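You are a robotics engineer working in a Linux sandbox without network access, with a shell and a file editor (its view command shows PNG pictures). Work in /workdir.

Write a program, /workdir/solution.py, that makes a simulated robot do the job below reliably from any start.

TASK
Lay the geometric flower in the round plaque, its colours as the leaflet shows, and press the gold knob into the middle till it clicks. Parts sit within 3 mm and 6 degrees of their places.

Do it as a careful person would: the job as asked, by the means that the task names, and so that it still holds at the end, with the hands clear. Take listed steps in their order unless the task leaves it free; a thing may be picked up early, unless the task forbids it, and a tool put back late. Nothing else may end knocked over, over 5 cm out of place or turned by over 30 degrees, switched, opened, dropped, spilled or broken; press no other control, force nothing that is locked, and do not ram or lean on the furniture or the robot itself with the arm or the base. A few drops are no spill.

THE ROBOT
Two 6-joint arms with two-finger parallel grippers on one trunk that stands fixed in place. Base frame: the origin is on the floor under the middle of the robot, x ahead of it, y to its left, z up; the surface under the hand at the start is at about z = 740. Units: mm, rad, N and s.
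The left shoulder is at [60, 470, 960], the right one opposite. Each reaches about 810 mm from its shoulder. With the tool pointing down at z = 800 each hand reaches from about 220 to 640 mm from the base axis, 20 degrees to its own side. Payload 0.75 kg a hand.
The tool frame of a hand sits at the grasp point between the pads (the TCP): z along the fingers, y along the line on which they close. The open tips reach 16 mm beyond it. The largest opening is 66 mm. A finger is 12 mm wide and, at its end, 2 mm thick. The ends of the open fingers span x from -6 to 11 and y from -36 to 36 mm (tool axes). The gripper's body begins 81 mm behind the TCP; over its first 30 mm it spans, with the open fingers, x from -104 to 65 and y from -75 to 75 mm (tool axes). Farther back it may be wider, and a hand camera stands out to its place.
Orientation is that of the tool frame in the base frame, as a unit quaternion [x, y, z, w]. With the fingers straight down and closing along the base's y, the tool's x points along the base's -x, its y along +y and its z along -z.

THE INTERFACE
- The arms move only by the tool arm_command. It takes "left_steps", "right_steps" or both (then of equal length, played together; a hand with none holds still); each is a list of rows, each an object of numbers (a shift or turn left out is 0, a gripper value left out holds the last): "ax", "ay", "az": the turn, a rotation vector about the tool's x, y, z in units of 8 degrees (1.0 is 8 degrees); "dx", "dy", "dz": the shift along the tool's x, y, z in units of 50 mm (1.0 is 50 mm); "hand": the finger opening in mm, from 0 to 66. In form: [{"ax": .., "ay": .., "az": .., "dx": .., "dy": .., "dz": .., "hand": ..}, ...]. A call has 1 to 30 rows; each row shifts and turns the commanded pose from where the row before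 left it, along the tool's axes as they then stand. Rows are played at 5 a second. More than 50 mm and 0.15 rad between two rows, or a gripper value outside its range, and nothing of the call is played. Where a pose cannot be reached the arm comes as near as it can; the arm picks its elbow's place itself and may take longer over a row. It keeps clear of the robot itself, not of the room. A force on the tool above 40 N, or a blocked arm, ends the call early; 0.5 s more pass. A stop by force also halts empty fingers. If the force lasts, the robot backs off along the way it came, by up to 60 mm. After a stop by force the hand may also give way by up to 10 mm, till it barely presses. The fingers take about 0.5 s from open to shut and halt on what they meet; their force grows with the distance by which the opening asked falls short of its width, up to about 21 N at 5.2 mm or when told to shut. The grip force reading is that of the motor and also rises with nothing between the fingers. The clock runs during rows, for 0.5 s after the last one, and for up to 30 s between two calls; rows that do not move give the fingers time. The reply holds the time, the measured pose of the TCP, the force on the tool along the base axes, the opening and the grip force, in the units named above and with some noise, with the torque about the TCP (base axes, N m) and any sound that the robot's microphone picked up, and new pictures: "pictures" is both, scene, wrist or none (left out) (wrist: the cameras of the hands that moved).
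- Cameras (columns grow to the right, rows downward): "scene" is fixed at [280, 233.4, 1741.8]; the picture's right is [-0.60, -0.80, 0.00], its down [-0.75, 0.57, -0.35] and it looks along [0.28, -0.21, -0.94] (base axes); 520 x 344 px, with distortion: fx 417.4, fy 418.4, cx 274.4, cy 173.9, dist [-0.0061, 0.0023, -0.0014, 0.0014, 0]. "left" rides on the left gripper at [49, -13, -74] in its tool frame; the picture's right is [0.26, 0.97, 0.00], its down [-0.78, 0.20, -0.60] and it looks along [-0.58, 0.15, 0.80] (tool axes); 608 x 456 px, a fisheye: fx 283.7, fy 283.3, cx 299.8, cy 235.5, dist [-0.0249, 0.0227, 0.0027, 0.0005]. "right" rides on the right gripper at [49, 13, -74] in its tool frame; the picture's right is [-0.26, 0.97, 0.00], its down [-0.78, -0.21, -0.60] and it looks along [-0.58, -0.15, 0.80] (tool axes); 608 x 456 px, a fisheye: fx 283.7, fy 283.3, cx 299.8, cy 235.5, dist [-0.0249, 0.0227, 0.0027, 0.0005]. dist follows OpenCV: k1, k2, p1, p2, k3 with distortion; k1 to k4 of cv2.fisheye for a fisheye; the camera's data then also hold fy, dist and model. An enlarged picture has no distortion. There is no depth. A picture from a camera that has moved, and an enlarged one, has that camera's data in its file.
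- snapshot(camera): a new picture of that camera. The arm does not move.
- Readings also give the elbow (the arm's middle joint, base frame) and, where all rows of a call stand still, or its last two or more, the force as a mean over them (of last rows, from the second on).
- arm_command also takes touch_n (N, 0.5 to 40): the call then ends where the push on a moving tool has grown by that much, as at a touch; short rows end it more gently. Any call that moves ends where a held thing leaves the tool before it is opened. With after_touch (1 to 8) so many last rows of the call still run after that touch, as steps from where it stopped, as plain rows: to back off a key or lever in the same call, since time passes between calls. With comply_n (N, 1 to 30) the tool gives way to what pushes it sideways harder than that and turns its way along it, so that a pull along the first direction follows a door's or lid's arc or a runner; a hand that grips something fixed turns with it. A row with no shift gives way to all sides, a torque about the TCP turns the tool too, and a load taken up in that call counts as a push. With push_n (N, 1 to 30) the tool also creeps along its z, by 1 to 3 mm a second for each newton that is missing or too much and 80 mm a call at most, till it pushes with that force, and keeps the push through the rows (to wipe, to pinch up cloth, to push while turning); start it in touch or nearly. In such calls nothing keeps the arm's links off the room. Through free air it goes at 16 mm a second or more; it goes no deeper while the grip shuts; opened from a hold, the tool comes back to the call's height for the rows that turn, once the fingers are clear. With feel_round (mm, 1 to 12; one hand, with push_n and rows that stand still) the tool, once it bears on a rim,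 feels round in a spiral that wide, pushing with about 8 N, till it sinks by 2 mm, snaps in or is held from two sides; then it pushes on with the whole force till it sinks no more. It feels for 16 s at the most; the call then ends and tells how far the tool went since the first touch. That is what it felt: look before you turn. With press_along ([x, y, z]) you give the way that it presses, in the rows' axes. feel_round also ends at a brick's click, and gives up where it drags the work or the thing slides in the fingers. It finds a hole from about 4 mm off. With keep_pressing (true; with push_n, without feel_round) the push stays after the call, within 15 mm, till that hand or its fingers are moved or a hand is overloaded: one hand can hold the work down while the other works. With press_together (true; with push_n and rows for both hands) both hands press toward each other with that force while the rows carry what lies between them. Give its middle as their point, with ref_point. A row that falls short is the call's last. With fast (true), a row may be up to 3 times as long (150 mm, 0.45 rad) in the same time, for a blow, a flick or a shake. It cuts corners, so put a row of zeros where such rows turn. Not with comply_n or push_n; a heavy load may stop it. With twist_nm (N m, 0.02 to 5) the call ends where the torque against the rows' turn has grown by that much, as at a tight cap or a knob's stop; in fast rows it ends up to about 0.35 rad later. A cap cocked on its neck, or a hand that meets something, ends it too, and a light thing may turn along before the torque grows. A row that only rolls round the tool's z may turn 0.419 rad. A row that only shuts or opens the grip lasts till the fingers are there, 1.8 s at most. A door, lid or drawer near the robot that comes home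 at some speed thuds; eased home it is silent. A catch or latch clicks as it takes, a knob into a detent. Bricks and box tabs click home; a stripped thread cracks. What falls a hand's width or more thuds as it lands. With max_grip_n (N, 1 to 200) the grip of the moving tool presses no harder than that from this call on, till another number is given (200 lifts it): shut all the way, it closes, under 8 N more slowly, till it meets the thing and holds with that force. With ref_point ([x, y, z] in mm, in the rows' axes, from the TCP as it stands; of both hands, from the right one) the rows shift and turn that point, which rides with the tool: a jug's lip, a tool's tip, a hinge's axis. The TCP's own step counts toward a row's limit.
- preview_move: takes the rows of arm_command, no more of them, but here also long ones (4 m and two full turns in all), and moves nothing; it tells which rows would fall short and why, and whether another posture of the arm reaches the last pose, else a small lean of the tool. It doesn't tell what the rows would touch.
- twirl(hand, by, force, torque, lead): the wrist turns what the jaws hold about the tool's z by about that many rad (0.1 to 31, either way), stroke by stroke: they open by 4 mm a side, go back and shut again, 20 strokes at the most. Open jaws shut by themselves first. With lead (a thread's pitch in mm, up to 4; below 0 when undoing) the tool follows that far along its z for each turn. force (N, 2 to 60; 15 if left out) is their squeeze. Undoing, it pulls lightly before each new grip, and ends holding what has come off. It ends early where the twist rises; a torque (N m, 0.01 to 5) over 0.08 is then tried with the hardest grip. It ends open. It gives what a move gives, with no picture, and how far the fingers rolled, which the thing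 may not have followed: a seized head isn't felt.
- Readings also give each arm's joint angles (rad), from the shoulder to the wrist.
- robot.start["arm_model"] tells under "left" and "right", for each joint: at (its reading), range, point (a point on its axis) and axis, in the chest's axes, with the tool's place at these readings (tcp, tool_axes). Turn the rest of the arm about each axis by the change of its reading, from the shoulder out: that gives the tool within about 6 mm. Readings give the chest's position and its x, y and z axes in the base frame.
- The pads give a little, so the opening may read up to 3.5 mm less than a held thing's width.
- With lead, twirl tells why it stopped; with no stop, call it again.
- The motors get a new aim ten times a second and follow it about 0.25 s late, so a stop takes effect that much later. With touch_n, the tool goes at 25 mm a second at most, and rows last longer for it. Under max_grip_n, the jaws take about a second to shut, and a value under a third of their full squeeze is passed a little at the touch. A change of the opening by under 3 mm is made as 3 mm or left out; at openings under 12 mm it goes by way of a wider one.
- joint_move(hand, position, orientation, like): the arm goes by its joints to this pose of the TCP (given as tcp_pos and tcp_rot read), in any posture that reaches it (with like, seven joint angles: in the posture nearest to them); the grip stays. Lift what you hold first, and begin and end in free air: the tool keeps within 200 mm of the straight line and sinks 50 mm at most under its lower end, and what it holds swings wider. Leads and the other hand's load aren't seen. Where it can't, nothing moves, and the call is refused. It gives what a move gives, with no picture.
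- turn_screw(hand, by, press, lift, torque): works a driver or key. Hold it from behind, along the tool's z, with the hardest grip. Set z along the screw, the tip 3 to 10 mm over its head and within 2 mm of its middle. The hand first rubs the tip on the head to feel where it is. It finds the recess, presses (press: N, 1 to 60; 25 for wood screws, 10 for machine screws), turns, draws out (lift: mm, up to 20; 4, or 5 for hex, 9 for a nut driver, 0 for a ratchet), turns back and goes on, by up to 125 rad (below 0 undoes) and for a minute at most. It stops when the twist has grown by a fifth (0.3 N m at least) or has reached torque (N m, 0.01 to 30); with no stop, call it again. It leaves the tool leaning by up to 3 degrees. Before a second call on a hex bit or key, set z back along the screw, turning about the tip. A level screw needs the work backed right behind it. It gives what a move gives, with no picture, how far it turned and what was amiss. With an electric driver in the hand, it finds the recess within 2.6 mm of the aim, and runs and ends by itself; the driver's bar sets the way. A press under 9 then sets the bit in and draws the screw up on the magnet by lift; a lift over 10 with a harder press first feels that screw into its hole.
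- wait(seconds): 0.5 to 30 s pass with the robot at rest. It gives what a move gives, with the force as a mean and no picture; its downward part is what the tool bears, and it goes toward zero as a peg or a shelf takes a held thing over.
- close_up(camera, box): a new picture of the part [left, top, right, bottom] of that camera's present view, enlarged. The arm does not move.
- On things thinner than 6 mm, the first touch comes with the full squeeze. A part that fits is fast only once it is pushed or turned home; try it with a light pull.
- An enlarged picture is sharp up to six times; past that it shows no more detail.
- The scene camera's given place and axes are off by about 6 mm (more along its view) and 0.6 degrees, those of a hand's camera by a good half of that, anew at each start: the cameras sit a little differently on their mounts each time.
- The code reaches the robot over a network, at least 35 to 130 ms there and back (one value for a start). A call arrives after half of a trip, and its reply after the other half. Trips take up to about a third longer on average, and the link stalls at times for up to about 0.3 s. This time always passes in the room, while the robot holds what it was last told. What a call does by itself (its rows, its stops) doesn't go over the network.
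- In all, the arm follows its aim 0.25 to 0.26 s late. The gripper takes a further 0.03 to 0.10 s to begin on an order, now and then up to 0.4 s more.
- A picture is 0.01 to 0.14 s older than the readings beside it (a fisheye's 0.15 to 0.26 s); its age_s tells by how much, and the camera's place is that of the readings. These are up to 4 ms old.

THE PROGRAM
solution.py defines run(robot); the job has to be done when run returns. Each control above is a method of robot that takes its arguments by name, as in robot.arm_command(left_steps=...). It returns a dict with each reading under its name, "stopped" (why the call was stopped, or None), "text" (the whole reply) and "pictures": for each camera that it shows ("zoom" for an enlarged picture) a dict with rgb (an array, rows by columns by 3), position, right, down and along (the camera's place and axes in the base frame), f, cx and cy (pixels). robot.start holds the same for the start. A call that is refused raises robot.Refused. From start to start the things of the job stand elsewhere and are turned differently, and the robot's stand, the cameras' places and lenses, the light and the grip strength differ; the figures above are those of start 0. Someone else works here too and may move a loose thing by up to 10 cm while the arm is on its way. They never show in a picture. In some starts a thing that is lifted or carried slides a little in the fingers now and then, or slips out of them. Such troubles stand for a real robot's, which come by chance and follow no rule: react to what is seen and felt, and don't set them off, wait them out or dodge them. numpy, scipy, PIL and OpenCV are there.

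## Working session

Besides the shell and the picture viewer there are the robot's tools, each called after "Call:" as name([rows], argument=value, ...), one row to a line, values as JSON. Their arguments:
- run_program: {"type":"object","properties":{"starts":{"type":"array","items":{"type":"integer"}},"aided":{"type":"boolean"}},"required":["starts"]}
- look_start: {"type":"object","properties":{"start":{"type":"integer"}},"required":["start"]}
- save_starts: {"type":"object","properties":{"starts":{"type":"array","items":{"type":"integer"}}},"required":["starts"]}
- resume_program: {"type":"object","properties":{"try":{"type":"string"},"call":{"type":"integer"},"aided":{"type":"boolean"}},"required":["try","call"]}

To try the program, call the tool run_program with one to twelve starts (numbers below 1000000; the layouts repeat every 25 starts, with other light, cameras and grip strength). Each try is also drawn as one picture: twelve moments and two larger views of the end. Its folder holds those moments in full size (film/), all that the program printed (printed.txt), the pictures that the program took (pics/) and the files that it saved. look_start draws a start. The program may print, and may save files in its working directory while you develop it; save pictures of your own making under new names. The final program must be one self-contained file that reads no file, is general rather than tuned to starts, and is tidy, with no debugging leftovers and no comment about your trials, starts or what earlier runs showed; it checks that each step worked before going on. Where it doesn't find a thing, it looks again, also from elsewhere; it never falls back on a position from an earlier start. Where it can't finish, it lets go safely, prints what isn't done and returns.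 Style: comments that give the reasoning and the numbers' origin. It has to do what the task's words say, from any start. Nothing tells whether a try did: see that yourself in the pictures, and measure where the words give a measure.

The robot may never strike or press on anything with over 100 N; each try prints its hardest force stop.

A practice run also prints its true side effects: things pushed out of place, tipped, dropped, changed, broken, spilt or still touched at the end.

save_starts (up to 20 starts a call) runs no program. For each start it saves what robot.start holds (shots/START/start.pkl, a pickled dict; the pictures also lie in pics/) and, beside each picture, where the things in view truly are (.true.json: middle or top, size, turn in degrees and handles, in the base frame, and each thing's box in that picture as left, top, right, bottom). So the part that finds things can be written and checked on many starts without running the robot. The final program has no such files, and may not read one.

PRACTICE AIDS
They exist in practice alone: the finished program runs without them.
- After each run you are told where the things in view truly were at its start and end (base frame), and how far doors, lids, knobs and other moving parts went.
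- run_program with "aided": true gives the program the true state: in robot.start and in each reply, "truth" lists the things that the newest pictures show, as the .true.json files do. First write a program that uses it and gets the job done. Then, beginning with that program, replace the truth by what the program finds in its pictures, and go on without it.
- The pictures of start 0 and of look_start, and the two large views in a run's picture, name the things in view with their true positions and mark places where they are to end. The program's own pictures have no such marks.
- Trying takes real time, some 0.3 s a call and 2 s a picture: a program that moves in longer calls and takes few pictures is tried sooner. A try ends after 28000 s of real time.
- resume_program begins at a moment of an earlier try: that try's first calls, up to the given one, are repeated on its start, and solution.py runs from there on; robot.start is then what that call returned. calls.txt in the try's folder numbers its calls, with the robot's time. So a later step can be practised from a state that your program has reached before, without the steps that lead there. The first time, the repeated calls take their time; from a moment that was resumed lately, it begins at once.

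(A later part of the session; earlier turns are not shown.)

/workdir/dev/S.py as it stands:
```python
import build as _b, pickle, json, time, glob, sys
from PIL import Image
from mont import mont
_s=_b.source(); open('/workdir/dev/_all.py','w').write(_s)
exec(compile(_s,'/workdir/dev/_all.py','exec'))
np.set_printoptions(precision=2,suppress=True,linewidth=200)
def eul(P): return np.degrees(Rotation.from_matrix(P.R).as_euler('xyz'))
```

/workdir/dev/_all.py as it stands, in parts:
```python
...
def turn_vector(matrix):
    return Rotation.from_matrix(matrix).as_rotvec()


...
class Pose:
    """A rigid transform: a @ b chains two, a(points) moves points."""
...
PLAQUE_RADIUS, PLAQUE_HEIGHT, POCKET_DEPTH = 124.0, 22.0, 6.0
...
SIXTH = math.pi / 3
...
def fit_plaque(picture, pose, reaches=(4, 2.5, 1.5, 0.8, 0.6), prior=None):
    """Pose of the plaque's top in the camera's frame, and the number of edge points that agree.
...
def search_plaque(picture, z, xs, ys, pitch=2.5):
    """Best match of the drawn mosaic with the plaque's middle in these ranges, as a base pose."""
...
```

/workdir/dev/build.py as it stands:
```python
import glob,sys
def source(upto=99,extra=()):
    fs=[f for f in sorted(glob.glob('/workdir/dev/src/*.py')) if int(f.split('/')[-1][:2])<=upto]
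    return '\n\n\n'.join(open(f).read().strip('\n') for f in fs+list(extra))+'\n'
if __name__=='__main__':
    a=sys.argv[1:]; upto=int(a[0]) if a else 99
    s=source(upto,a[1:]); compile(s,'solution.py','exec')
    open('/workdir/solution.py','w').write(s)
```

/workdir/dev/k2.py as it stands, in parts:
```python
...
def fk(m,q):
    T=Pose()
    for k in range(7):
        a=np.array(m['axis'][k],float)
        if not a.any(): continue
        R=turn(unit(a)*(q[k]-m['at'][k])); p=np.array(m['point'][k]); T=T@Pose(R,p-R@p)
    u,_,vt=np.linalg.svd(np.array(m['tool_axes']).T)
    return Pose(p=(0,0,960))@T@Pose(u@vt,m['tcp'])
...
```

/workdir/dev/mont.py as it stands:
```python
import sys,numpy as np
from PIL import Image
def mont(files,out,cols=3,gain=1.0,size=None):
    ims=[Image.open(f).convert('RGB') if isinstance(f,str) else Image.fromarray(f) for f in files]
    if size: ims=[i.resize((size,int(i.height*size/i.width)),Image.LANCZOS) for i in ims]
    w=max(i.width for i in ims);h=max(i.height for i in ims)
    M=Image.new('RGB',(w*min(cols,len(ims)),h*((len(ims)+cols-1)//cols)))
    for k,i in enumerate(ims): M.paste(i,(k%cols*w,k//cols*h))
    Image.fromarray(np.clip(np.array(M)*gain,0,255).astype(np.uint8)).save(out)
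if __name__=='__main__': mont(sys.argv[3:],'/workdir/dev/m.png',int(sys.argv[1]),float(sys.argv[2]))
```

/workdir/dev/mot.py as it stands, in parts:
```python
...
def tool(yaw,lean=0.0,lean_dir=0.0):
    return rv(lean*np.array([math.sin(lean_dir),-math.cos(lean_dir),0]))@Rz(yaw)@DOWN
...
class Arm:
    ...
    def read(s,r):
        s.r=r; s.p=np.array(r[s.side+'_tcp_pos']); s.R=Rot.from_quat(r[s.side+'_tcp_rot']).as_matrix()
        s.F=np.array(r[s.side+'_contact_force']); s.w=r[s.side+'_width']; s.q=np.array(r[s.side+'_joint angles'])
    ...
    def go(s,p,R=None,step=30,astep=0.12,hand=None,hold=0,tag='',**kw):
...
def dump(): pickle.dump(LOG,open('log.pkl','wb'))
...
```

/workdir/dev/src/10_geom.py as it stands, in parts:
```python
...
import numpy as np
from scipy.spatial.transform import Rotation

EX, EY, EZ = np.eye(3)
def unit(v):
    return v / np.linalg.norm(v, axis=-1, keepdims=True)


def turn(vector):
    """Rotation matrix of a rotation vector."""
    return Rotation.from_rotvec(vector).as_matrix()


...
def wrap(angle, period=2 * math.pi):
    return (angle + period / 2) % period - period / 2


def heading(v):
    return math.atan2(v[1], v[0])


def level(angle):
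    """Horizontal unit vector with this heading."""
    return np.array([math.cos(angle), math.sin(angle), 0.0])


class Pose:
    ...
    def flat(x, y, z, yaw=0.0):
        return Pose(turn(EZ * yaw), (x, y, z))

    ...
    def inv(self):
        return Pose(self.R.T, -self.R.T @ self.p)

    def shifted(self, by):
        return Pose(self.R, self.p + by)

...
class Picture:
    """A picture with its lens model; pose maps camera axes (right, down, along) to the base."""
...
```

```bash
cd /workdir; cat > dev/e4.py <<'E'
def run(robot):
    L=Arm(robot,'left'); R=Arm(robot,'right')
    try:
        L.go([300,500,950],tool(0),tag='park')
        T=tool(0.8); P=np.array([400,-80,820.])
        def reset():
            R.go(P+[0,0,50],T,tag=' up'); R.go(P,T,hold=2,tag=' down')
        reset()
        R.go(P,T,hand=66,hold=3,tag='same hand')
        R.go(P,T,hand=62,tag='hand 62')
        R.go(P,T,hand=58,tag='hand 58')
        reset()
        R.go(P,T,hand=62,tag='hand 62 open')
        R.go(P,T,hand=66,tag='hand 66 open')
        reset()
        for i in range(3):
            r=robot.wait(seconds=3); R.read(r); print('wait',R.p-P)
        reset()
        R.go(P,T,hand=0,tag='hand 0')
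        reset()
        R.go(P,T,hand=0,tag='hand 0 again')
        R.go(P,T,hold=10,tag='hold10')
        reset()
        # dither
        for amp,n in ((10,16),(10,28),(6,28)):
          for rep in range(3):
            reset()
            rows=[];last=np.zeros(3)
            for k in range(n+1):
                a=amp*(1-k/n); ph=k*math.pi/2
                d=np.array([0.5*a*math.cos(ph),0.5*a*math.sin(ph),a*math.cos(ph+0.8)])
                s=(d-last)/50; last=d; rows.append(dict(dx=float(s[0]),dy=float(s[1]),dz=float(s[2])))
            r=robot.arm_command(right_steps=rows); R.read(r); print('dither',amp,n,np.round(R.p-P,1))
        R.go(P+[0,0,10],T,hold=2,tag='up10')
        for k in range(14): R.go(R.cp-[0,0,2],T,tag='down2')
        R.go(P+[0,0,20],T,hold=2,tag='up')
        R.go(P,T,step=1,tag='slow')
        for k in range(8): R.go(R.cp+[0.5,0,0],T,hold=1,tag='x.5')
        for k in range(8): R.go(R.cp+[0,0.5,0],T,hold=1,tag='y.5')
    finally: dump()
E
cat dev/cam.py dev/mot.py dev/e4.py > solution.py
cd dev; cat > k3.py <<'E'
exec(open('k2.py').read().split('for run,c0')[0])
def ik(m,T,q):
    q=np.array(q,float); idx=[0,1,3,4,5,6]
    for it in range(8):
        F=fk(m,q); e=np.r_[T.p-F.p,turn_vector(T.R@F.R.T)]; J=[]
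        for k in idx:
            d=q.copy(); d[k]+=1e-5; G=fk(m,d); J.append(np.r_[G.p-F.p,turn_vector(G.R@F.R.T)]/1e-5)
        q[idx]+=np.linalg.solve(np.array(J).T,e)
    return q
if __name__=='__main__':
  for run,st in (('006_start13',13),('006_start4',4)):
    am=pickle.load(open(f'../shots/{st}/start.pkl','rb'))['arm_model']
    D=pickle.load(open(f'kin_{run}.pkl','rb'))
    for side in ('right','left'):
        last=None; E=[];V=[]
        for x in D:
            if x[0]!=side: continue
            qm=ik(am[side],Pose(Rotation.from_quat(x[3]).as_matrix(),x[2]),x[1]); qc=ik(am[side],Pose(x[8],x[7]),x[1])
            if last is not None: E.append(1000*(qm-qc)); V.append(1000*(qm-last))
            last=qm
        E=np.array(E);V=np.array(V)
        for k in (0,1,3,4,5,6):
            a=E[V[:,k]>15,k]; b=E[V[:,k]<-15,k]
            print(run,side,k,'mrad after +: %.1f±%.1f  after -: %.1f±%.1f'%(a.mean(),a.std(),b.mean(),b.std()))
E
python3 k3.py
```

```text
006_start13 right 0 mrad after +: 0.2±0.0  after -: -0.6±0.9
006_start13 right 1 mrad after +: -1.9±3.1  after -: 27.5±5.1
006_start13 right 3 mrad after +: -11.8±5.2  after -: -0.4±5.2
006_start13 right 4 mrad after +: nan±nan  after -: nan±nan
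006_start13 right 5 mrad after +: 2.3±4.5  after -: 7.8±3.4
006_start13 right 6 mrad after +: 0.1±4.8  after -: 6.7±4.5
006_start13 left 0 mrad after +: -3.0±0.0  after -: -1.4±0.1
006_start13 left 1 mrad after +: -0.7±2.6  after -: 24.4±2.7
006_start13 left 3 mrad after +: -12.4±6.5  after -: -7.2±5.1
006_start13 left 4 mrad after +: nan±nan  after -: nan±nan
006_start13 left 5 mrad after +: 8.1±4.5  after -: 12.1±5.1
006_start13 left 6 mrad after +: -8.2±4.6  after -: -0.3±4.9
006_start4 right 0 mrad after +: 1.1±0.0  after -: 1.2±1.0
006_start4 right 1 mrad after +: -1.3±2.0  after -: 27.6±4.3
006_start4 right 3 mrad after +: -12.7±5.3  after -: 0.2±4.4
006_start4 right 4 mrad after +: nan±nan  after -: nan±nan
006_start4 right 5 mrad after +: 4.3±3.7  after -: 8.8±4.0
006_start4 right 6 mrad after +: 0.0±4.0  after -: 5.5±4.1
006_start4 left 0 mrad after +: -1.0±0.0  after -: -2.3±3.2
006_start4 left 1 mrad after +: 0.4±3.4  after -: 28.6±1.9
006_start4 left 3 mrad after +: -13.7±4.2  after -: -7.0±6.0
006_start4 left 4 mrad after +: nan±nan  after -: nan±nan
006_start4 left 5 mrad after +: 7.0±5.1  after -: 10.0±4.4
006_start4 left 6 mrad after +: -9.1±5.4  after -: -2.4±4.8/workdir/dev/k3.py:24: RuntimeWarning: Mean of empty slice.
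  print(run,side,k,'mrad after +: %.1f±%.1f  after -: %.1f±%.1f'%(a.mean(),a.std(),b.mean(),b.std()))
numpy/_core/_methods.py:144: RuntimeWarning: invalid value encountered in scalar divide
  ret = ret.dtype.type(ret / rcount)
numpy/_core/_methods.py:222: RuntimeWarning: Degrees of freedom <= 0 for slice
  ret = _var(a, axis=axis, dtype=dtype, out=out, ddof=ddof,
numpy/_core/_methods.py:180: RuntimeWarning: invalid value encountered in divide
  arrmean = um.true_divide(arrmean, div, out=arrmean,
numpy/_core/_methods.py:214: RuntimeWarning: invalid value encountered in scalar divide
  ret = ret.dtype.type(ret / rcount)
```

Call:
run_program(starts=[13])

```text
start 13: the program ran to its end; ended at 144 s after 84 calls; force stops 0; side effects: none; picture: runs/007_start13/film.png
truly, at the start (base frame, mm): round plaque middle [516.0, -12.0, 751.0], turned -94.0 degrees; yellow petal middle [399.0, 354.0, 748.0], turned -169.0 degrees; teal petal middle [478.0, 255.0, 754.0], turned -5.0 degrees; yellow petal middle [572.0, 171.0, 754.0], turned 146.0 degrees; teal petal middle [478.0, 191.0, 754.0], turned 3.0 degrees; yellow petal middle [633.0, 290.0, 754.0], turned -95.0 degrees; teal petal middle [564.0, 255.0, 754.0], turned 4.0 degrees; blue petal middle [503.0, -201.0, 754.0], turned 7.0 degrees; green petal middle [503.0, -265.0, 754.0], turned 175.0 degrees; blue petal middle [479.0, -330.0, 754.0], turned 84.0 degrees; green petal middle [664.0, -346.0, 754.0], turned 123.0 degrees; blue petal middle [580.0, -300.0, 754.0], turned 94.0 degrees; green petal middle [623.0, -219.0, 754.0], turned 71.0 degrees; gold knob middle [651.0, 169.0, 756.0], turned 65.0 degrees; wide petal board middle [548.0, -265.0, 743.0], turned -90.0 degrees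; slim petal board middle [548.0, 255.0, 743.0], turned -90.0 degrees
truly, at the end (base frame, mm): round plaque middle [516.0, -12.0, 751.0], turned -94.0 degrees; yellow petal middle [399.0, 354.0, 748.0], turned -169.0 degrees; teal petal middle [478.0, 255.0, 754.0], turned -5.0 degrees; yellow petal middle [572.0, 171.0, 754.0], turned 146.0 degrees; teal petal middle [478.0, 191.0, 754.0], turned 3.0 degrees; yellow petal middle [633.0, 290.0, 754.0], turned -95.0 degrees; teal petal middle [564.0, 255.0, 754.0], turned 4.0 degrees; blue petal middle [503.0, -201.0, 754.0], turned 7.0 degrees; green petal middle [503.0, -265.0, 754.0], turned 175.0 degrees; blue petal middle [479.0, -330.0, 754.0], turned 84.0 degrees; green petal middle [664.0, -346.0, 754.0], turned 123.0 degrees; blue petal middle [580.0, -300.0, 754.0], turned 94.0 degrees; green petal middle [623.0, -219.0, 754.0], turned 71.0 degrees; gold knob middle [651.0, 169.0, 756.0], turned 65.0 degrees; wide petal board middle [548.0, -265.0, 743.0], turned -90.0 degrees; slim petal board middle [548.0, 255.0, 743.0], turned -90.0 degrees
rot [ 0.39 -0.33 -0.19] F [0.8 0.2 1.8] w 0.0 26.0 None []
down2 right t 121.1 cmd [400. -80. 804.] err [1.6 1.7 5.9] rot [ 0.39 -0.33 -0.19] F [0.5 0.  1.5] w 0.0 25.6 None []
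down2 right t 121.9 cmd [400. -80. 802.] err [2.  1.6 5.4] rot [ 0.39 -0.33 -0.19] F [0.9 0.6 2.3] w 0.0 25.8 None []
up right t 123.3 cmd [400. -80. 840.] err [ -2.5  -3.2 -13.6] rot [-1.17  1.   -0.15] F [ 0.1  0.8 -2.6] w 0.0 26.0 None []
slow right t 127.9 cmd [400. -80. 820.] err [1.4 1.4 4.4] rot [ 0.24 -0.27 -0.19] F [0.1 0.7 2.7] w 0.0 25.7 None []
x.5 right t 128.9 cmd [400.5 -80.  820. ] err [0.8 1.3 4.2] rot [ 0.24 -0.27 -0.19] F [0.6 0.4 0.4] w 0.0 25.8 None []
x.5 right t 129.8 cmd [401. -80. 820.] err [0.2 1.2 4. ] rot [ 0.24 -0.27 -0.19] F [-1.1 -0.1  1. ] w 0.0 25.8 None []
x.5 right t 130.8 cmd [401.5 -80.  820. ] err [0.  1.3 4. ] rot [ 0.24 -0.27 -0.19] F [-1.1 -0.8  2.6] w 0.0 26.0 None []
x.5 right t 131.8 cmd [402. -80. 820.] err [-0.9  0.9  2.6] rot [ 0.19 -0.17 -0.19] F [-2.4 -2.7  1. ] w 0.0 26.2 None []
x.5 right t 132.7 cmd [402.5 -80.  820. ] err [-1.4  0.9  2.5] rot [ 0.19 -0.17 -0.19] F [-2.9 -2.9  0.6] w 0.0 26.1 None []
x.5 right t 133.7 cmd [403. -80. 820.] err [-1.8  0.9  2.5] rot [ 0.19 -0.17 -0.19] F [-2.7 -2.4  0.4] w 0.0 26.0 None []
x.5 right t 134.7 cmd [403.5 -80.  820. ] err [-1.3 -0.3  1.3] rot [ 0.04 -0.11 -0.19] F [-3.3 -4.3  0.9] w 0.0 25.7 None []
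x.5 right t 135.8 cmd [404. -80. 820.] err [-1.6 -0.2  1.3] rot [ 0.04 -0.11 -0.19] F [-3.5 -2.9  0. ] w 0.0 25.8 None []
y.5 right t 136.8 cmd [404.  -79.5 820. ] err [-1.5 -0.6  1.3] rot [ 0.04 -0.11 -0.19] F [-3.7 -3.1  0.3] w 0.0 26.0 None []
y.5 right t 137.7 cmd [404. -79. 820.] err [-0.8 -0.4  1.9] rot [ 0.04 -0.11 -0.19] F [-3.3 -2.6  0. ] w 0.0 25.8 None []
y.5 right t 138.7 cmd [404.  -78.5 820. ] err [-0.8 -0.9  1.7] rot [ 0.04 -0.11 -0.19] F [-4.1 -4.   0.3] w 0.0 25.8 None []
y.5 right t 139.7 cmd [404. -78. 820.] err [-0.7 -1.3  1.7] rot [ 0.04 -0.11 -0.3 ] F [-3.7 -3.6  0.6] w 0.0 26.0 None []
y.5 right t 140.6 cmd [404.  -77.5 820. ] err [ 0.1 -0.9  1.6] rot [ 0.04 -0.11 -0.3 ] F [-4.3 -3.5  0.1] w 0.0 25.7 None []
y.5 right t 141.6 cmd [404. -77. 820.] err [ 0.2 -1.3  1.7] rot [ 0.09 -0.21 -0.3 ] F [-3.5 -4.2  0.9] w 0.0 26.0 None []
y.5 right t 142.6 cmd [404.  -76.5 820. ] err [ 0.4 -1.6  1.6] rot [ 0.09 -0.21 -0.3 ] F [-3.3 -3.7  0.7] w 0.0 25.3 None []
y.5 right t 143.5 cmd [404. -76. 820.] err [ 0.6 -1.9  1.6] rot [ 0.09 -0.21 -0.3 ] F [-3.7 -3.8  0.1] w 0.0 26.3 None []
```

```bash
cd /workdir; cut -c1-150 runs/007_start13/printed.txt | grep -v "^ up" | sed 's/cmd \[[^]]*\]//'
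```

```text
park left t 3.4  err [-0.9 -3.3 -2.1] rot [-0.92  0.69 -0.11] F [ 3.3 -0.6 -0.6] w 66.0 0.1 None []
 down right t 6.7  err [2.1 1.1 5.3] rot [ 0.54 -0.39 -0.3 ] F [0.1 1.  0.6] w 66.0 0.1 None []
same hand right t 8.1  err [2.  1.  4.9] rot [ 0.39 -0.33 -0.3 ] F [0.8 0.7 1. ] w 66.0 0.0 None []
hand 62 right t 9.0  err [1.9 0.9 4.6] rot [ 0.39 -0.33 -0.3 ] F [-0.6 -1.4  0.2] w 61.9 0.0 None []
hand 58 right t 9.8  err [1.3 0.5 2.9] rot [ 0.04 -0.11 -0.19] F [-2.9 -2.8  0.5] w 58.0 0.1 None []
 down right t 12.1  err [2.3 1.3 5.8] rot [ 0.3  -0.12 -0.3 ] F [-0.3  0.5  2.6] w 58.0 0.0 None []
hand 62 open right t 13.4  err [1.6 1.1 3.3] rot [ 0.34 -0.23 -0.19] F [0.4 1.2 1.5] w 61.9 0.2 None []
hand 66 open right t 14.2  err [ 0.9 -0.1  2.7] rot [ 0.   0.  -0.3] F [-2.5 -3.2  0.4] w 66.0 0.1 None []
 down right t 16.5  err [2.1 1.5 5. ] rot [ 0.3  -0.12 -0.19] F [0.2 0.  2.3] w 66.0 0.1 None []
wait [1.7 1.1 4.1]
wait [1.4 0.8 3.5]
wait [1.3 0.4 2.8]
 down right t 29.6  err [2.2 1.5 4.7] rot [ 0.19 -0.17 -0.3 ] F [0.5 0.2 1.4] w 66.0 0.1 None []
hand 0 right t 30.8  err [1.6 0.8 2.2] rot [ 0.3  -0.12 -0.3 ] F [0.9 0.5 0.8] w 0.0 25.6 None []
 down right t 33.1  err [2.2 1.8 5.9] rot [ 0.39 -0.33 -0.3 ] F [-0.2 -0.2  1.7] w 0.0 25.7 None []
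hand 0 again right t 33.9  err [2.1 1.7 5.7] rot [ 0.39 -0.33 -0.3 ] F [ 0.  -0.2  2.3] w 0.0 25.6 None []
hold10 right t 36.6  err [1.7 1.5 5.1] rot [ 0.24 -0.27 -0.3 ] F [-0.4  0.6  1.3] w 0.0 26.0 None []
 down right t 39.0  err [1.4 1.2 6.1] rot [ 0.39 -0.33 -0.19] F [-0.6  0.2  0.9] w 0.0 25.5 None []
 down right t 41.3  err [2.2 2.  5.5] rot [ 0.39 -0.33 -0.3 ] F [-0.4 -0.1  2.3] w 0.0 25.6 None []
dither 10 16 [0.3 0.5 0.5]
 down right t 47.6  err [1.7 2.3 5.7] rot [ 0.39 -0.33 -0.15] F [1.1 0.7 1.3] w 0.0 25.6 None []
dither 10 16 [ 0.4 -0.5  0.4]
 down right t 53.9  err [2.2 1.6 5.9] rot [ 0.39 -0.33 -0.19] F [-0.6  0.1  1.7] w 0.0 25.7 None []
dither 10 16 [0. 0. 0.]
 down right t 60.2  err [0.9 0.6 6.1] rot [ 0.39 -0.33 -0.19] F [0.4 0.6 2.7] w 0.0 25.1 None []
dither 10 28 [0.6 0.4 0.8]
 down right t 68.8  err [1.4 1.1 5.4] rot [ 0.39 -0.33 -0.3 ] F [1.4 0.7 1.5] w 0.0 25.5 None []
dither 10 28 [ 0.1 -0.2  0.4]
 down right t 77.5  err [2.2 1.9 5.4] rot [ 0.39 -0.33 -0.15] F [-0.7  0.1  0.7] w 0.0 26.0 None []
dither 10 28 [ 0.7 -0.5 -0.3]
 down right t 86.3  err [2.1 1.2 6.2] rot [ 0.39 -0.33 -0.19] F [1.  0.7 1.8] w 0.0 26.0 None []
dither 6 28 [ 0.1 -0.5  0.7]
 down right t 95.0  err [2.  1.5 5. ] rot [ 0.39 -0.33 -0.15] F [-0.2  0.6  1.7] w 0.0 25.3 None []
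dither 6 28 [0.4 0.  0.6]
 down right t 103.7  err [1.8 1.8 4.3] rot [ 0.39 -0.33 -0.15] F [-0.2  0.5  0.9] w 0.0 25.8 None []
dither 6 28 [0.5 0.3 0.4]
up10 right t 111.2  err [-1.8 -2.7 -9. ] rot [-0.82  0.77 -0.19] F [-0.3 -1.6 -1.2] w 0.0 25.7 None []
down2 right t 111.9  err [-1.7 -2.6 -6.8] rot [-0.78  0.67 -0.15] F [-1.1 -1.5  0.1] w 0.0 25.8 None []
down2 right t 112.7  err [-1.5 -2.3 -4.7] rot [-0.73  0.56 -0.15] F [-1.4 -1.3 -0.8] w 0.0 26.0 None []
down2 right t 113.5  err [-0.6 -1.5 -2.4] rot [-0.49  0.29 -0.19] F [-0.9 -0.5  1.4] w 0.0 26.1 None []
down2 right t 114.2  err [-0.2 -0.9 -0.3] rot [-0.34  0.23 -0.19] F [-0.8 -0.1  0.5] w 0.0 25.9 None []
down2 right t 115.0  err [0.5 0.3 1.6] rot [ 0.    0.   -0.19] F [-1.1 -0.8  1.1] w 0.0 26.0 None []
down2 right t 115.8  err [0.9 0.7 3.5] rot [ 0.19 -0.17 -0.19] F [-0.8 -0.7  0.3] w 0.0 25.5 None []
down2 right t 116.5  err [1.4 1.3 4.5] rot [ 0.35 -0.23 -0.04] F [-0.5 -0.4  1. ] w 0.0 25.5 None []
down2 right t 117.3  err [1.4 1.2 3.8] rot [ 0.19 -0.17 -0.19] F [-0.2  0.   0.2] w 0.0 25.3 None []
down2 right t 118.0  err [1.5 1.7 4.9] rot [ 0.24 -0.27 -0.19] F [-0.6  0.1  1.4] w 0.0 26.0 None []
down2 right t 118.8  err [1.6 1.7 5.2] rot [ 0.39 -0.33 -0.19] F [-0.2  0.4  1.3] w 0.0 25.8 None []
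down2 right t 119.6  err [1.6 1.6 5.6] rot [ 0.39 -0.33 -0.19] F [0.1 0.5 1. ] w 0.0 25.9 None []
down2 right t 120.3  err [1.8 1.8 5.1] rot [ 0.39 -0.33 -0.19] F [0.8 0.2 1.8] w 0.0 26.0 None []
down2 right t 121.1  err [1.6 1.7 5.9] rot [ 0.39 -0.33 -0.19] F [0.5 0.  1.5] w 0.0 25.6 None []
down2 right t 121.9  err [2.  1.6 5.4] rot [ 0.39 -0.33 -0.19] F [0.9 0.6 2.3] w 0.0 25.8 None []
up right t 123.3  err [ -2.5  -3.2 -13.6] rot [-1.17  1.   -0.15] F [ 0.1  0.8 -2.6] w 0.0 26.0 None []
slow right t 127.9  err [1.4 1.4 4.4] rot [ 0.24 -0.27 -0.19] F [0.1 0.7 2.7] w 0.0 25.7 None []
x.5 right t 128.9  err [0.8 1.3 4.2] rot [ 0.24 -0.27 -0.19] F [0.6 0.4 0.4] w 0.0 25.8 None []
x.5 right t 129.8  err [0.2 1.2 4. ] rot [ 0.24 -0.27 -0.19] F [-1.1 -0.1  1. ] w 0.0 25.8 None []
x.5 right t 130.8  err [0.  1.3 4. ] rot [ 0.24 -0.27 -0.19] F [-1.1 -0.8  2.6] w 0.0 26.0 None []
x.5 right t 131.8  err [-0.9  0.9  2.6] rot [ 0.19 -0.17 -0.19] F [-2.4 -2.7  1. ] w 0.0 26.2 None []
x.5 right t 132.7  err [-1.4  0.9  2.5] rot [ 0.19 -0.17 -0.19] F [-2.9 -2.9  0.6] w 0.0 26.1 None []
x.5 right t 133.7  err [-1.8  0.9  2.5] rot [ 0.19 -0.17 -0.19] F [-2.7 -2.4  0.4] w 0.0 26.0 None []
x.5 right t 134.7  err [-1.3 -0.3  1.3] rot [ 0.04 -0.11 -0.19] F [-3.3 -4.3  0.9] w 0.0 25.7 None []
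x.5 right t 135.8  err [-1.6 -0.2  1.3] rot [ 0.04 -0.11 -0.19] F [-3.5 -2.9  0. ] w 0.0 25.8 None []
y.5 right t 136.8  err [-1.5 -0.6  1.3] rot [ 0.04 -0.11 -0.19] F [-3.7 -3.1  0.3] w 0.0 26.0 None []
y.5 right t 137.7  err [-0.8 -0.4  1.9] rot [ 0.04 -0.11 -0.19] F [-3.3 -2.6  0. ] w 0.0 25.8 None []
y.5 right t 138.7  err [-0.8 -0.9  1.7] rot [ 0.04 -0.11 -0.19] F [-4.1 -4.   0.3] w 0.0 25.8 None []
y.5 right t 139.7  err [-0.7 -1.3  1.7] rot [ 0.04 -0.11 -0.3 ] F [-3.7 -3.6  0.6] w 0.0 26.0 None []
y.5 right t 140.6  err [ 0.1 -0.9  1.6] rot [ 0.04 -0.11 -0.3 ] F [-4.3 -3.5  0.1] w 0.0 25.7 None []
y.5 right t 141.6  err [ 0.2 -1.3  1.7] rot [ 0.09 -0.21 -0.3 ] F [-3.5 -4.2  0.9] w 0.0 26.0 None []
y.5 right t 142.6  err [ 0.4 -1.6  1.6] rot [ 0.09 -0.21 -0.3 ] F [-3.3 -3.7  0.7] w 0.0 25.3 None []
y.5 right t 143.5  err [ 0.6 -1.9  1.6] rot [ 0.09 -0.21 -0.3 ] F [-3.7 -3.8  0.1] w 0.0 26.3 None []
```

```bash
cd /workdir/dev; cat > src/50_arm.py <<'E'
class Trouble(Exception):
    """A step did not go as planned."""


POINTING_DOWN = np.diag([-1.0, 1.0, -1.0])


def swing(start, end):
    """The shortest rotation from one unit vector to another."""
    axis = np.cross(start, end)
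    return turn(axis * math.atan2(np.linalg.norm(axis), start @ end) / (np.linalg.norm(axis) + 1e-12))


def tool_axes(yaw, fingers=-EZ):
    """Tool orientation with the fingers along a vector and the camera looking toward yaw."""
    return swing(-EZ, fingers) @ turn(EZ * yaw) @ POINTING_DOWN


def tool_yaw(R):
    return heading(-(swing(R[:, 2], -EZ) @ R)[:, 0])


class Arm:
    def __init__(self, robot, side):
        self.robot, self.side = robot, side
        start = robot.start
        model = start["arm_model"][side]
        points = np.array(model["point"])
        self.shoulder = points[1] + start["chest position"]
        self.upper, self.fore, self.hand = (
            np.linalg.norm(b - a) for a, b in ((points[1], points[3]), (points[3], points[5]), (points[5], model["tcp"])))
        self.errors = np.zeros(15)
        self.take(start)
        self.aim = self.read
        self.mount = self.read.inv() @ Picture(start["pictures"][side]).pose

    def take(self, reply):
        self.reply = reply
        self.read = Pose(Rotation.from_quat(reply[self.side + "_tcp_rot"]).as_matrix(), reply[self.side + "_tcp_pos"])
        self.width = reply[self.side + "_width"]
        self.force = np.array(reply[self.side + "_contact_force"])

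    def wrist(self, pose):
        return pose.p - self.hand * pose.R[:, 2]

    def stretch(self, pose):
        return np.linalg.norm(self.wrist(pose) - self.shoulder)

    def bearing(self, point):
        return heading(np.asarray(point)[:2] - self.shoulder[:2])

    def roll(self, pose):
        return wrap(tool_yaw(pose.R) - self.bearing(self.wrist(pose)))

    def joints(self, pose):
        """A point and the direction of each joint's axis, with the elbow up."""
        wrist = self.wrist(pose)
        span = self.stretch(pose)
        out = (wrist - self.shoulder) / span
        across = unit(np.cross(EZ, out))
        along = min((span ** 2 + self.upper ** 2 - self.fore ** 2) / (2 * span), self.upper - 1)
        elbow = self.shoulder + along * out + math.sqrt(self.upper ** 2 - along ** 2) * np.cross(out, across)
        forearm, fingers = unit(wrist - elbow), pose.R[:, 2]
        return [(self.shoulder, EZ), (self.shoulder, across), (elbow, across),
                (wrist, forearm), (wrist, unit(np.cross(forearm, fingers))), (wrist, fingers)]

    def correction(self, read, errors):
        fix = Pose(p=errors[6:9])
        for (point, axis), angle in zip(self.joints(read), errors[:6]):
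            R = turn(axis * angle)
            fix = fix @ Pose(R, point - R @ point)
        return fix

    def true(self, read):
        return self.correction(read, self.errors) @ read

    def reading(self, pose):
        read = pose
        for _ in range(4):
            read = self.correction(read, self.errors).inv() @ pose
        return read

    def camera_mount(self, errors):
        return Pose(turn(errors[9:12]) @ self.mount.R, self.mount.p + errors[12:15])

    @property
    def pose(self):
        return self.true(self.read)

    @property
    def lag(self):
        return self.read.p - self.aim.p

    def route(self, start, end, step):
        """Poses on a straight line; the roll is blended against the arm's plane, so never through its stop."""
        rolls = self.roll(start), self.roll(end)
        lean = turn_vector(swing(start.R[:, 2], end.R[:, 2]))
        swung = abs(wrap(self.bearing(self.wrist(end)) - self.bearing(self.wrist(start))) + rolls[1] - rolls[0])
        count = max(1, math.ceil(np.linalg.norm(end.p - start.p) / step), math.ceil(math.hypot(swung, np.linalg.norm(lean)) / 0.115))
        poses = []
        for s in np.arange(1, count + 1) / count:
            p, fingers = start.p + s * (end.p - start.p), turn(s * lean) @ start.R[:, 2]
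            yaw = self.bearing(p - self.hand * fingers) + rolls[0] + s * (rolls[1] - rolls[0])
            poses.append(Pose(tool_axes(yaw, fingers), p))
        return poses

    def play(self, aims, grip=None, rest=0, **options):
        """Send the arm through these aims, one a row."""
        rows, last = [], self.aim
        for aim in aims:
            step = last.inv() @ aim
            spin = turn_vector(step.R)
            parts = max(1, math.ceil(np.linalg.norm(spin) / 0.145), math.ceil(np.linalg.norm(step.p) / 48))
            for k in range(parts):
                values = np.r_[turn(-spin * k / parts) @ step.p / 50, np.degrees(spin) / 8] / parts
                rows.append(dict(zip(("dx", "dy", "dz", "ax", "ay", "az"), map(float, values))))
            last = aim
        rows += [{"dx": 0.0} for _ in range(rest)]
        if grip is not None:
            rows[0]["hand"] = float(grip)
        for k in range(0, len(rows), 30):
            self.take(self.robot.arm_command(**{self.side + "_steps": rows[k:k + 30]}, **options))
            if self.reply["stopped"]:
                self.aim = self.read
                raise Trouble(self.reply["stopped"])
        self.aim = last

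    def move(self, *poses, step=35, grip=None, rest=0):
        aims = [self.aim]
        for pose in poses:
            aims += self.route(aims[-1], self.reading(pose), step)
        self.play(aims[1:], grip, rest)

    def set_grip(self, width):
        self.play([], width, rest=2)

    def look(self, box=None):
        """A picture of the hand's camera; its pose is the true one as far as it is known."""
        if box is None:
            picture = Picture(self.robot.snapshot(camera=self.side)["pictures"][self.side])
        else:
            picture = Picture(self.robot.close_up(camera=self.side, box=box)["pictures"]["zoom"])
        picture.read = picture.pose @ self.mount.inv()
        picture.tool = self.true(picture.read)
        picture.pose = picture.tool @ self.camera_mount(self.errors)
        return picture
E
cat > dbg.py <<'E'
import pickle
LOG = []
class Spy:
    def __init__(s, robot):
        s.r = robot; s.start = robot.start; s.Refused = robot.Refused; s.n = 0; s.t = 0; s.truth = robot.start.get('truth')
    def __getattr__(s, name):
        f = getattr(s.r, name)
        def g(**kw):
            r = f(**kw); s.n += 1; s.t = r.get('time_s', s.t)
            if r.get('truth'): s.truth = r['truth']
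            if r.get('stopped'): print('   STOPPED', s.n, name, r['stopped'])
            odd = [l for l in r['text'].split('\n') if not l.startswith(('left_', 'right_', 'time_s', 'chest', 'left joints', 'right joints', 'stopped')) and 'it has an f' not in l and l.strip()]
            if odd and name != 'preview_move': print('   TEXT', s.n, odd)
            return r
        return g
def f1(v): return np.round(np.asarray(v, float), 1).tolist()
def f2(v): return np.round(np.asarray(v, float), 2).tolist()
def eul(P): return np.degrees(Rotation.from_matrix(P.R).as_euler('xyz'))
def plain(v):
    if isinstance(v, Pose): return ('Pose', v.R, v.p)
    if isinstance(v, Picture): return ('Picture', {k: plain(x) for k, x in v.__dict__.items() if k in ('rgb','pose','focal','middle','fisheye','dist','read','tool')})
    if isinstance(v, (list, tuple)): return [plain(x) for x in v]
    if isinstance(v, dict): return {k: plain(x) for k, x in v.items()}
    return v
def keep(tag, **kw): LOG.append(dict(tag=tag, **plain(kw)))
def dump(): pickle.dump(LOG, open('log.pkl', 'wb'))
E
cat >> S.py <<'E'
def unplain(v):
    if isinstance(v,tuple) and len(v) and isinstance(v[0],str) and v[0]=='Pose': return Pose(v[1],v[2])
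    if isinstance(v,tuple) and len(v) and isinstance(v[0],str) and v[0]=='Picture':
        p=Picture.__new__(Picture); p.__dict__.update({k:unplain(x) for k,x in v[1].items()}); return p
    if isinstance(v,list): return [unplain(x) for x in v]
    if isinstance(v,dict): return {k:unplain(x) for k,x in v.items()}
    return v
def load(run): return unplain(pickle.load(open(glob.glob(f'/workdir/runs/{run}*/log.pkl')[0],'rb')))
E
cat > src/55_calib.py <<'E'
TABLE_Z = 740.0
PLAQUE_Z = TABLE_Z + PLAQUE_HEIGHT
FINGERTIP = np.array([0.0, 0.0, 16.0])


def nearest_turn(pose, yaw):
    """The same plaque pose, turned by sixths so that its yaw is nearest to this one."""
    return pose @ Pose.flat(0, 0, 0, SIXTH * round(wrap(yaw - pose.yaw) / SIXTH))


def see_plaque(picture, expected, ranges=(25, 130)):
    """The plaque's pose in the base frame as this picture has it, or None."""
    to_camera = picture.pose.inv()
    for span in ranges:
        guess = expected
        if span:
            guess = search_plaque(picture, expected.p[2], *(expected.p[k] + np.array([-span, span]) for k in (0, 1)))
        pose, agree = fit_plaque(picture, to_camera @ guess, (5, 4, 4, 2.5, 1.5, 0.8, 0.6) if span else (3, 2, 1.2, 0.8, 0.6))
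        found = picture.pose @ pose
        if agree >= 130 and found.tilt < 0.15 and abs(found.p[2] - expected.p[2]) < 25:
            return nearest_turn(found, expected.yaw)
    return None


def fit_errors(arm, views, touch, plaque):
    """Joint offsets, base shift and camera mount that make all views agree on one plaque pose."""
    spread = np.r_[[0.04] * 6, [6.0] * 3, 0.007, 0.007, 0.001, [3.0] * 3]

    def misses(errors):
        mount, out = arm.camera_mount(errors), []
        for read, seen in views:
            camera = arm.correction(read, errors) @ read @ mount
            expected = plaque @ seen.inv()
            out += [(camera.p - expected.p) / 0.5, turn_vector(camera.R @ expected.R.T) / 0.002]
        tip = (arm.correction(touch, errors) @ touch)(FINGERTIP)
        return np.concatenate(out + [[(tip[2] - plaque.p[2]) / 0.1], errors / spread])

    fit = least_squares(misses, arm.errors, x_scale=spread, loss="soft_l1", f_scale=2)
    return fit.x, fit.fun[:6 * len(views)].reshape(-1, 6)
E
sed -i 's/^from scipy.spatial.transform import Rotation/from scipy.optimize import least_squares\nfrom scipy.spatial.transform import Rotation/' src/10_geom.py
cat > x1.py <<'E'
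def T_of(t): return Pose.flat(*t['centre'], math.radians(t['yaw']))
def calibrate(arm, plaque):
    views = []
    b = arm.bearing(plaque.p); out = level(b); side = level(b + math.pi / 2)
    d = np.linalg.norm((plaque.p - arm.shoulder)[:2]); c = plaque.p - out * max(0, d - 560)
    for a, s, h, roll, lean in ((-40, 0, 130, 0, 0), (0, 60, 90, -2.0, 0), (20, 0, 80, 0, 0.25), (0, -60, 90, 2.0, 0), (-70, 0, 60, 0.6, -0.1), (0, 0, 60, -0.6, 0)):
        arm.move(Pose(tool_axes(b + roll, unit(-EZ + out * lean)), c + a * out + s * side + h * EZ), rest=3)
        pic = arm.look(); seen = see_plaque(pic, plaque)
        if seen: views.append((pic.read, pic.pose.inv() @ seen)); last = seen
    spots = [last(89 * level(k * SIXTH)) for k in range(6)]
    spot = min(spots, key=lambda p: np.linalg.norm(p - arm.shoulder))
    top = Pose(tool_axes(arm.bearing(spot)), spot + EZ * 16)
    arm.move(top.shifted(EZ * 30), grip=0); arm.move(top.shifted(-EZ * 16), step=5, rest=3)
    print('touch lag', f1(arm.lag), f1(arm.force)); touch = arm.read
    pic = arm.look(); seen = see_plaque(pic, plaque)
    if seen: views.append((pic.read, pic.pose.inv() @ seen))
    arm.move(top.shifted(EZ * 80))
    arm.errors, res = fit_errors(arm, views, touch, plaque)
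    print(arm.side, len(views), 'dq', f2(np.degrees(arm.errors[:6])), 'shift', f1(arm.errors[6:9]), 'cam', f2(np.degrees(arm.errors[9:12])), f1(arm.errors[12:]), 'res', f2(res.std(0)))
def run(robot):
    robot = Spy(robot); arms = {s: Arm(robot, s) for s in ('left', 'right')}
    park = lambda a: a.move(Pose(tool_axes(0), [330, a.shoulder[1] * 1.05, 950]), grip=66)
    try:
        for a in arms.values(): park(a)
        r = robot.snapshot(camera='scene'); things = r['truth']
        things = things['things'] if isinstance(things, dict) else things
        plaque = T_of([t for t in things if t['name'] == 'round plaque'][0]).shifted(EZ * 11)
        for a in arms.values(): calibrate(a, plaque); park(a)
        for name in ('yellow petal', 'teal petal', 'gold knob', 'blue petal', 'green petal'):
            a = arms['right' if name[0] in 'b' or name == 'green petal' else 'left']
            park(arms['left' if a.side == 'right' else 'right'])
            ts = sorted([t for t in things if t['name'] == name], key=lambda t: np.linalg.norm(np.array(t['centre']) - a.shoulder))
            for n, t in enumerate(ts[::-1]):
                P = T_of(t); yaw = P.yaw if name != 'gold knob' else a.bearing(P.p)
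                if abs(wrap(yaw - a.bearing(P.p))) > math.pi / 2: yaw += math.pi
                d = np.linalg.norm((P.p - a.shoulder)[:2]); lean = max(0, (d - 585) / 190)
                G = Pose(tool_axes(yaw, unit(-EZ + level(a.bearing(P.p)) * lean)), P.p + EZ * 16)
                for h in (70, 28):
                    a.move(G.shifted(EZ * h), grip=66 if h > 50 else 52, rest=3)
                    keep('loose', name=name, truth=t, pic=a.look(), zoom=a.look([200, 110, 400, 310]), width=a.width)
                if n < len(ts) - 1: a.move(G.shifted(EZ * 70)); continue
                if a.side == 'right': G = G.shifted(P.R[:, 0] * 8 * SIGN)
                a.move(G.shifted(-a.lag), step=8, rest=2); print(name, 'err', f1(a.pose.p - G.p))
                keep('at', name=name, truth=t, pic=a.look(), zoom=a.look([200, 110, 400, 310]), width=a.width)
                a.set_grip(0); print('width', a.width, a.reply[a.side + '_grip_force'])
                a.move(G.shifted(EZ * 70), rest=3)
                keep('held', name=name, truth=t, pic=a.look(), zoom=a.look([200, 110, 400, 310]), width=a.width)
                spot = plaque.p - level(a.bearing(plaque.p)) * 75
                H = Pose(tool_axes(a.bearing(spot)), spot + EZ * 70)
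                a.move(H, H.shifted(-EZ * 42), rest=3)
                keep('over', name=name, truth=t, pic=a.look(), zoom=a.look([200, 110, 400, 310]), width=a.width)
                a.move(H, G.shifted(EZ * 70), G.shifted(EZ * 20)); a.move(G.shifted(-EZ * 6), step=6); a.set_grip(52); a.move(G.shifted(EZ * 80))
    finally: dump()
SIGN = 1
E
python3 build.py 55 dbg.py x1.py
```

```text
(no output)
```

Call:
run_program(starts=[4], aided=true)

```text
start 4: the program ran to its end; ended at 254 s after 198 calls; force stops 0; side effects: none; picture: runs/008_start4/film.png
truly, at the start (base frame, mm): round plaque middle [488.0, -53.0, 751.0], turned 1.0 degrees; yellow petal middle [478.0, 269.0, 754.0], turned 7.0 degrees; teal petal middle [478.0, 205.0, 754.0], turned -5.0 degrees; yellow petal middle [587.0, 310.0, 754.0], turned -110.0 degrees; teal petal middle [478.0, 141.0, 754.0], turned 3.0 degrees; yellow petal middle [569.0, 117.0, 754.0], turned -3.0 degrees; teal petal middle [551.0, 209.0, 754.0], turned -63.0 degrees; blue petal middle [503.0, -251.0, 754.0], turned 7.0 degrees; green petal middle [503.0, -315.0, 754.0], turned 175.0 degrees; blue petal middle [638.0, -247.0, 754.0], turned 44.0 degrees; green petal middle [670.0, -411.0, 753.0], turned 92.0 degrees; blue petal middle [581.0, -418.0, 754.0], turned -126.0 degrees; green petal middle [458.0, -404.0, 754.0], turned -71.0 degrees; gold knob middle [640.0, 108.0, 756.0], turned 145.0 degrees; wide petal board middle [548.0, -315.0, 743.0], turned -90.0 degrees; slim petal board middle [548.0, 205.0, 743.0], turned -90.0 degrees
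truly, at the end (base frame, mm): round plaque middle [560.0, -82.0, 751.0], turned 1.0 degrees; yellow petal middle [448.0, 317.0, 749.0], turned 2.0 degrees; teal petal middle [456.0, 159.0, 754.0], turned -8.0 degrees; yellow petal middle [585.0, 328.0, 752.0], turned -96.0 degrees; teal petal middle [489.0, 140.0, 754.0], turned 6.0 degrees; yellow petal middle [581.0, 121.0, 754.0], turned -2.0 degrees; teal petal middle [558.0, 211.0, 754.0], turned -61.0 degrees; blue petal middle [503.0, -251.0, 754.0], turned 7.0 degrees; green petal middle [503.0, -315.0, 754.0], turned 175.0 degrees; blue petal middle [638.0, -247.0, 754.0], turned 44.0 degrees; green petal middle [670.0, -411.0, 753.0], turned 92.0 degrees; blue petal middle [581.0, -418.0, 754.0], turned -126.0 degrees; green petal middle [458.0, -404.0, 754.0], turned -71.0 degrees; gold knob middle [652.0, 116.0, 756.0], turned 147.0 degrees; wide petal board middle [548.0, -315.0, 743.0], turned -90.0 degrees; slim petal board middle [557.0, 209.0, 743.0], turned -88.0 degrees
13.0 mm and 0.07 rad)']
touch lag [-56.4, 15.1, 12.5] [0.1, -0.4, 2.7]
   TEXT 18 ['taken']
   TEXT 19 ['left hand out of reach, approached as far as the arm can: row 3 (row 3: joint 2 at its end (1 is at the shoulder); short by 21.0 mm and 0.0 rad)']
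left 6 dq [0.1, 0.46, 3.39, -1.1, -5.69, 1.43] shift [-0.9, 0.2, 24.9] cam [-0.17, -0.1, 0.0] [0.5, -2.9, 7.0] res [66.47, 23.71, 1.48, 0.44, 0.57, 1.15]
   TEXT 22 ['taken']
   TEXT 24 ['taken']
   TEXT 26 ['taken']
   TEXT 28 ['taken']
   TEXT 30 ['taken']
   TEXT 32 ['taken']
touch lag [2.7, 3.4, 17.5] [-5.8, -4.3, 18.1]
   TEXT 35 ['taken']
right 6 dq [1.22, 0.04, 0.27, -3.65, 1.98, 1.86] shift [-63.6, 31.1, -0.0] cam [-0.18, 0.41, 0.0] [-4.9, 1.5, 3.5] res [0.84, 0.99, 0.75, 0.49, 0.46, 0.17]
   TEXT 40 ['taken']
   TEXT 43 ['taken']
   TEXT 46 ['left hand out of reach, approached as far as the arm can: row 12 (row 12: joint 2 at its end (1 is at the shoulder); short by 16.0 mm and 0.105 rad)']
   TEXT 47 ['taken']
   TEXT 50 ['taken']
   TEXT 54 ['taken']
   TEXT 57 ['taken']
yellow petal err [5.0, 14.7, 0.3]
   TEXT 60 ['taken']
width 0.0 25.6
   TEXT 64 ['taken']
   TEXT 67 ['taken']
   TEXT 75 ['taken']
   TEXT 78 ['taken']
   TEXT 82 ['taken']
   TEXT 85 ['taken']
   TEXT 89 ['taken']
   TEXT 92 ['taken']
teal petal err [3.8, 11.1, 15.8]
   TEXT 95 ['taken']
width 0.0 25.5
   TEXT 99 ['taken']
   TEXT 102 ['taken']
   TEXT 110 ['taken']
   TEXT 113 ['taken']
   TEXT 115 ['left hand out of reach, approached as far as the arm can: row 5 (row 5: joint 2 at its end (1 is at the shoulder); short by 4.0 mm and 0.0 rad)']
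gold knob err [-27.1, -37.2, 10.2]
   TEXT 116 ['taken']
width 0.0 25.1
   TEXT 120 ['taken']
   TEXT 123 ['taken']
   TEXT 130 ['right hand out of reach, approached as far as the arm can: row 11 (row 11: the arm is stretched; short by 11.0 mm and 0.017 rad)']
   TEXT 131 ['taken']
   TEXT 134 ['taken']
   TEXT 138 ['taken']
   TEXT 141 ['taken']
   TEXT 145 ['taken']
   TEXT 148 ['taken']
blue petal err [-3.4, -3.3, -4.1]
   TEXT 151 ['taken']
width 0.0 23.4
   TEXT 155 ['taken']
   TEXT 158 ['taken']
   TEXT 165 ['right hand out of reach, approached as far as the arm can: row 14 (row 14: the arm is stretched; short by 10.0 mm and 0.052 rad)']
   TEXT 166 ['taken']
   TEXT 169 ['taken']
   TEXT 173 ['taken']
   TEXT 176 ['taken']
   TEXT 180 ['taken']
   TEXT 183 ['taken']
green petal err [-8.3, -3.7, -5.6]
   TEXT 186 ['taken']
width 0.0 22.0
   TEXT 190 ['taken']
   TEXT 193 ['taken']
```

```bash
cd /workdir; grep -v taken runs/008_start4/printed.txt | head -12; python3 -c "
import pickle
s=pickle.load(open('shots/4/start.pkl','rb'));print(s['arm_model']['left'])"; head -22 runs/008_start4/calls.txt | tr '\n' ';'
```

```text
   TEXT 16 ['left hand out of reach, approached as far as the arm can: row 4 (row 4: joint 2 at its end (1 is at the shoulder); short by 13.0 mm and 0.07 rad)']
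touch lag [-56.4, 15.1, 12.5] [0.1, -0.4, 2.7]
   TEXT 19 ['left hand out of reach, approached as far as the arm can: row 3 (row 3: joint 2 at its end (1 is at the shoulder); short by 21.0 mm and 0.0 rad)']
left 6 dq [0.1, 0.46, 3.39, -1.1, -5.69, 1.43] shift [-0.9, 0.2, 24.9] cam [-0.17, -0.1, 0.0] [0.5, -2.9, 7.0] res [66.47, 23.71, 1.48, 0.44, 0.57, 1.15]
touch lag [2.7, 3.4, 17.5] [-5.8, -4.3, 18.1]
right 6 dq [1.22, 0.04, 0.27, -3.65, 1.98, 1.86] shift [-63.6, 31.1, -0.0] cam [-0.18, 0.41, 0.0] [-4.9, 1.5, 3.5] res [0.84, 0.99, 0.75, 0.49, 0.46, 0.17]
   TEXT 46 ['left hand out of reach, approached as far as the arm can: row 12 (row 12: joint 2 at its end (1 is at the shoulder); short by 16.0 mm and 0.105 rad)']
yellow petal err [5.0, 14.7, 0.3]
width 0.0 25.6
teal petal err [3.8, 11.1, 15.8]
width 0.0 25.5
   TEXT 115 ['left hand out of reach, approached as far as the arm can: row 5 (row 5: joint 2 at its end (1 is at the shoulder); short by 4.0 mm and 0.0 rad)']
{'at': [1.05732, 0.28239, 0.0, 1.21161, -0.00017, 1.66295, 1.05418], 'range': [[-3.05433, 3.05433], [-1.81514, 1.22173], [0.0, 0.0], [0.03491, 3.10669], [-3.05433, 3.05433], [-1.8326, 2.19911], [-3.05433, 3.05433]], 'point': [[60.0, 470.0, -48.1], [60.0, 470.0, 0.0], [60.0, 470.0, 0.0], [129.2, 347.4, 271.5], [227.1, 173.7, 286.9], [276.1, 86.8, 294.5], [275.3, 88.2, 189.8]], 'axis': [[0.0, 0.0, -1.0], [0.8711, 0.4912, 0.0], [0.0, 0.0, 0.0], [0.8711, 0.4912, 0.0], [-0.4897, 0.8685, -0.0767], [0.871, 0.4912, 0.0001], [0.0074, -0.0134, 0.9999]], 'slides': [False, False, False, False, False, False, False], 'tcp': [274.7, 89.5, 94.8], 'tool_axes': [[-1.0, 0.0023, 0.0067], [0.0024, 0.9999, 0.0134], [-0.0066, 0.0134, -0.9999]]}
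1 3.2 s arm_command;2 5.8 s arm_command;3 6.0 s snapshot;4 9.8 s arm_command;5 10.0 s snapshot;6 14.9 s arm_command;7 15.1 s snapshot;8 20.0 s arm_command;9 20.2 s snapshot;10 25.1 s arm_command;11 25.3 s snapshot;12 29.2 s arm_command;13 29.3 s snapshot;14 33.0 s arm_command;15 33.2 s snapshot;16 34.9 s arm_command;17 38.1 s arm_command;18 38.3 s snapshot;19 39.8 s arm_command;20 44.1 s arm_command;21 47.8 s arm_command;22 47.9 s snapshot;
```

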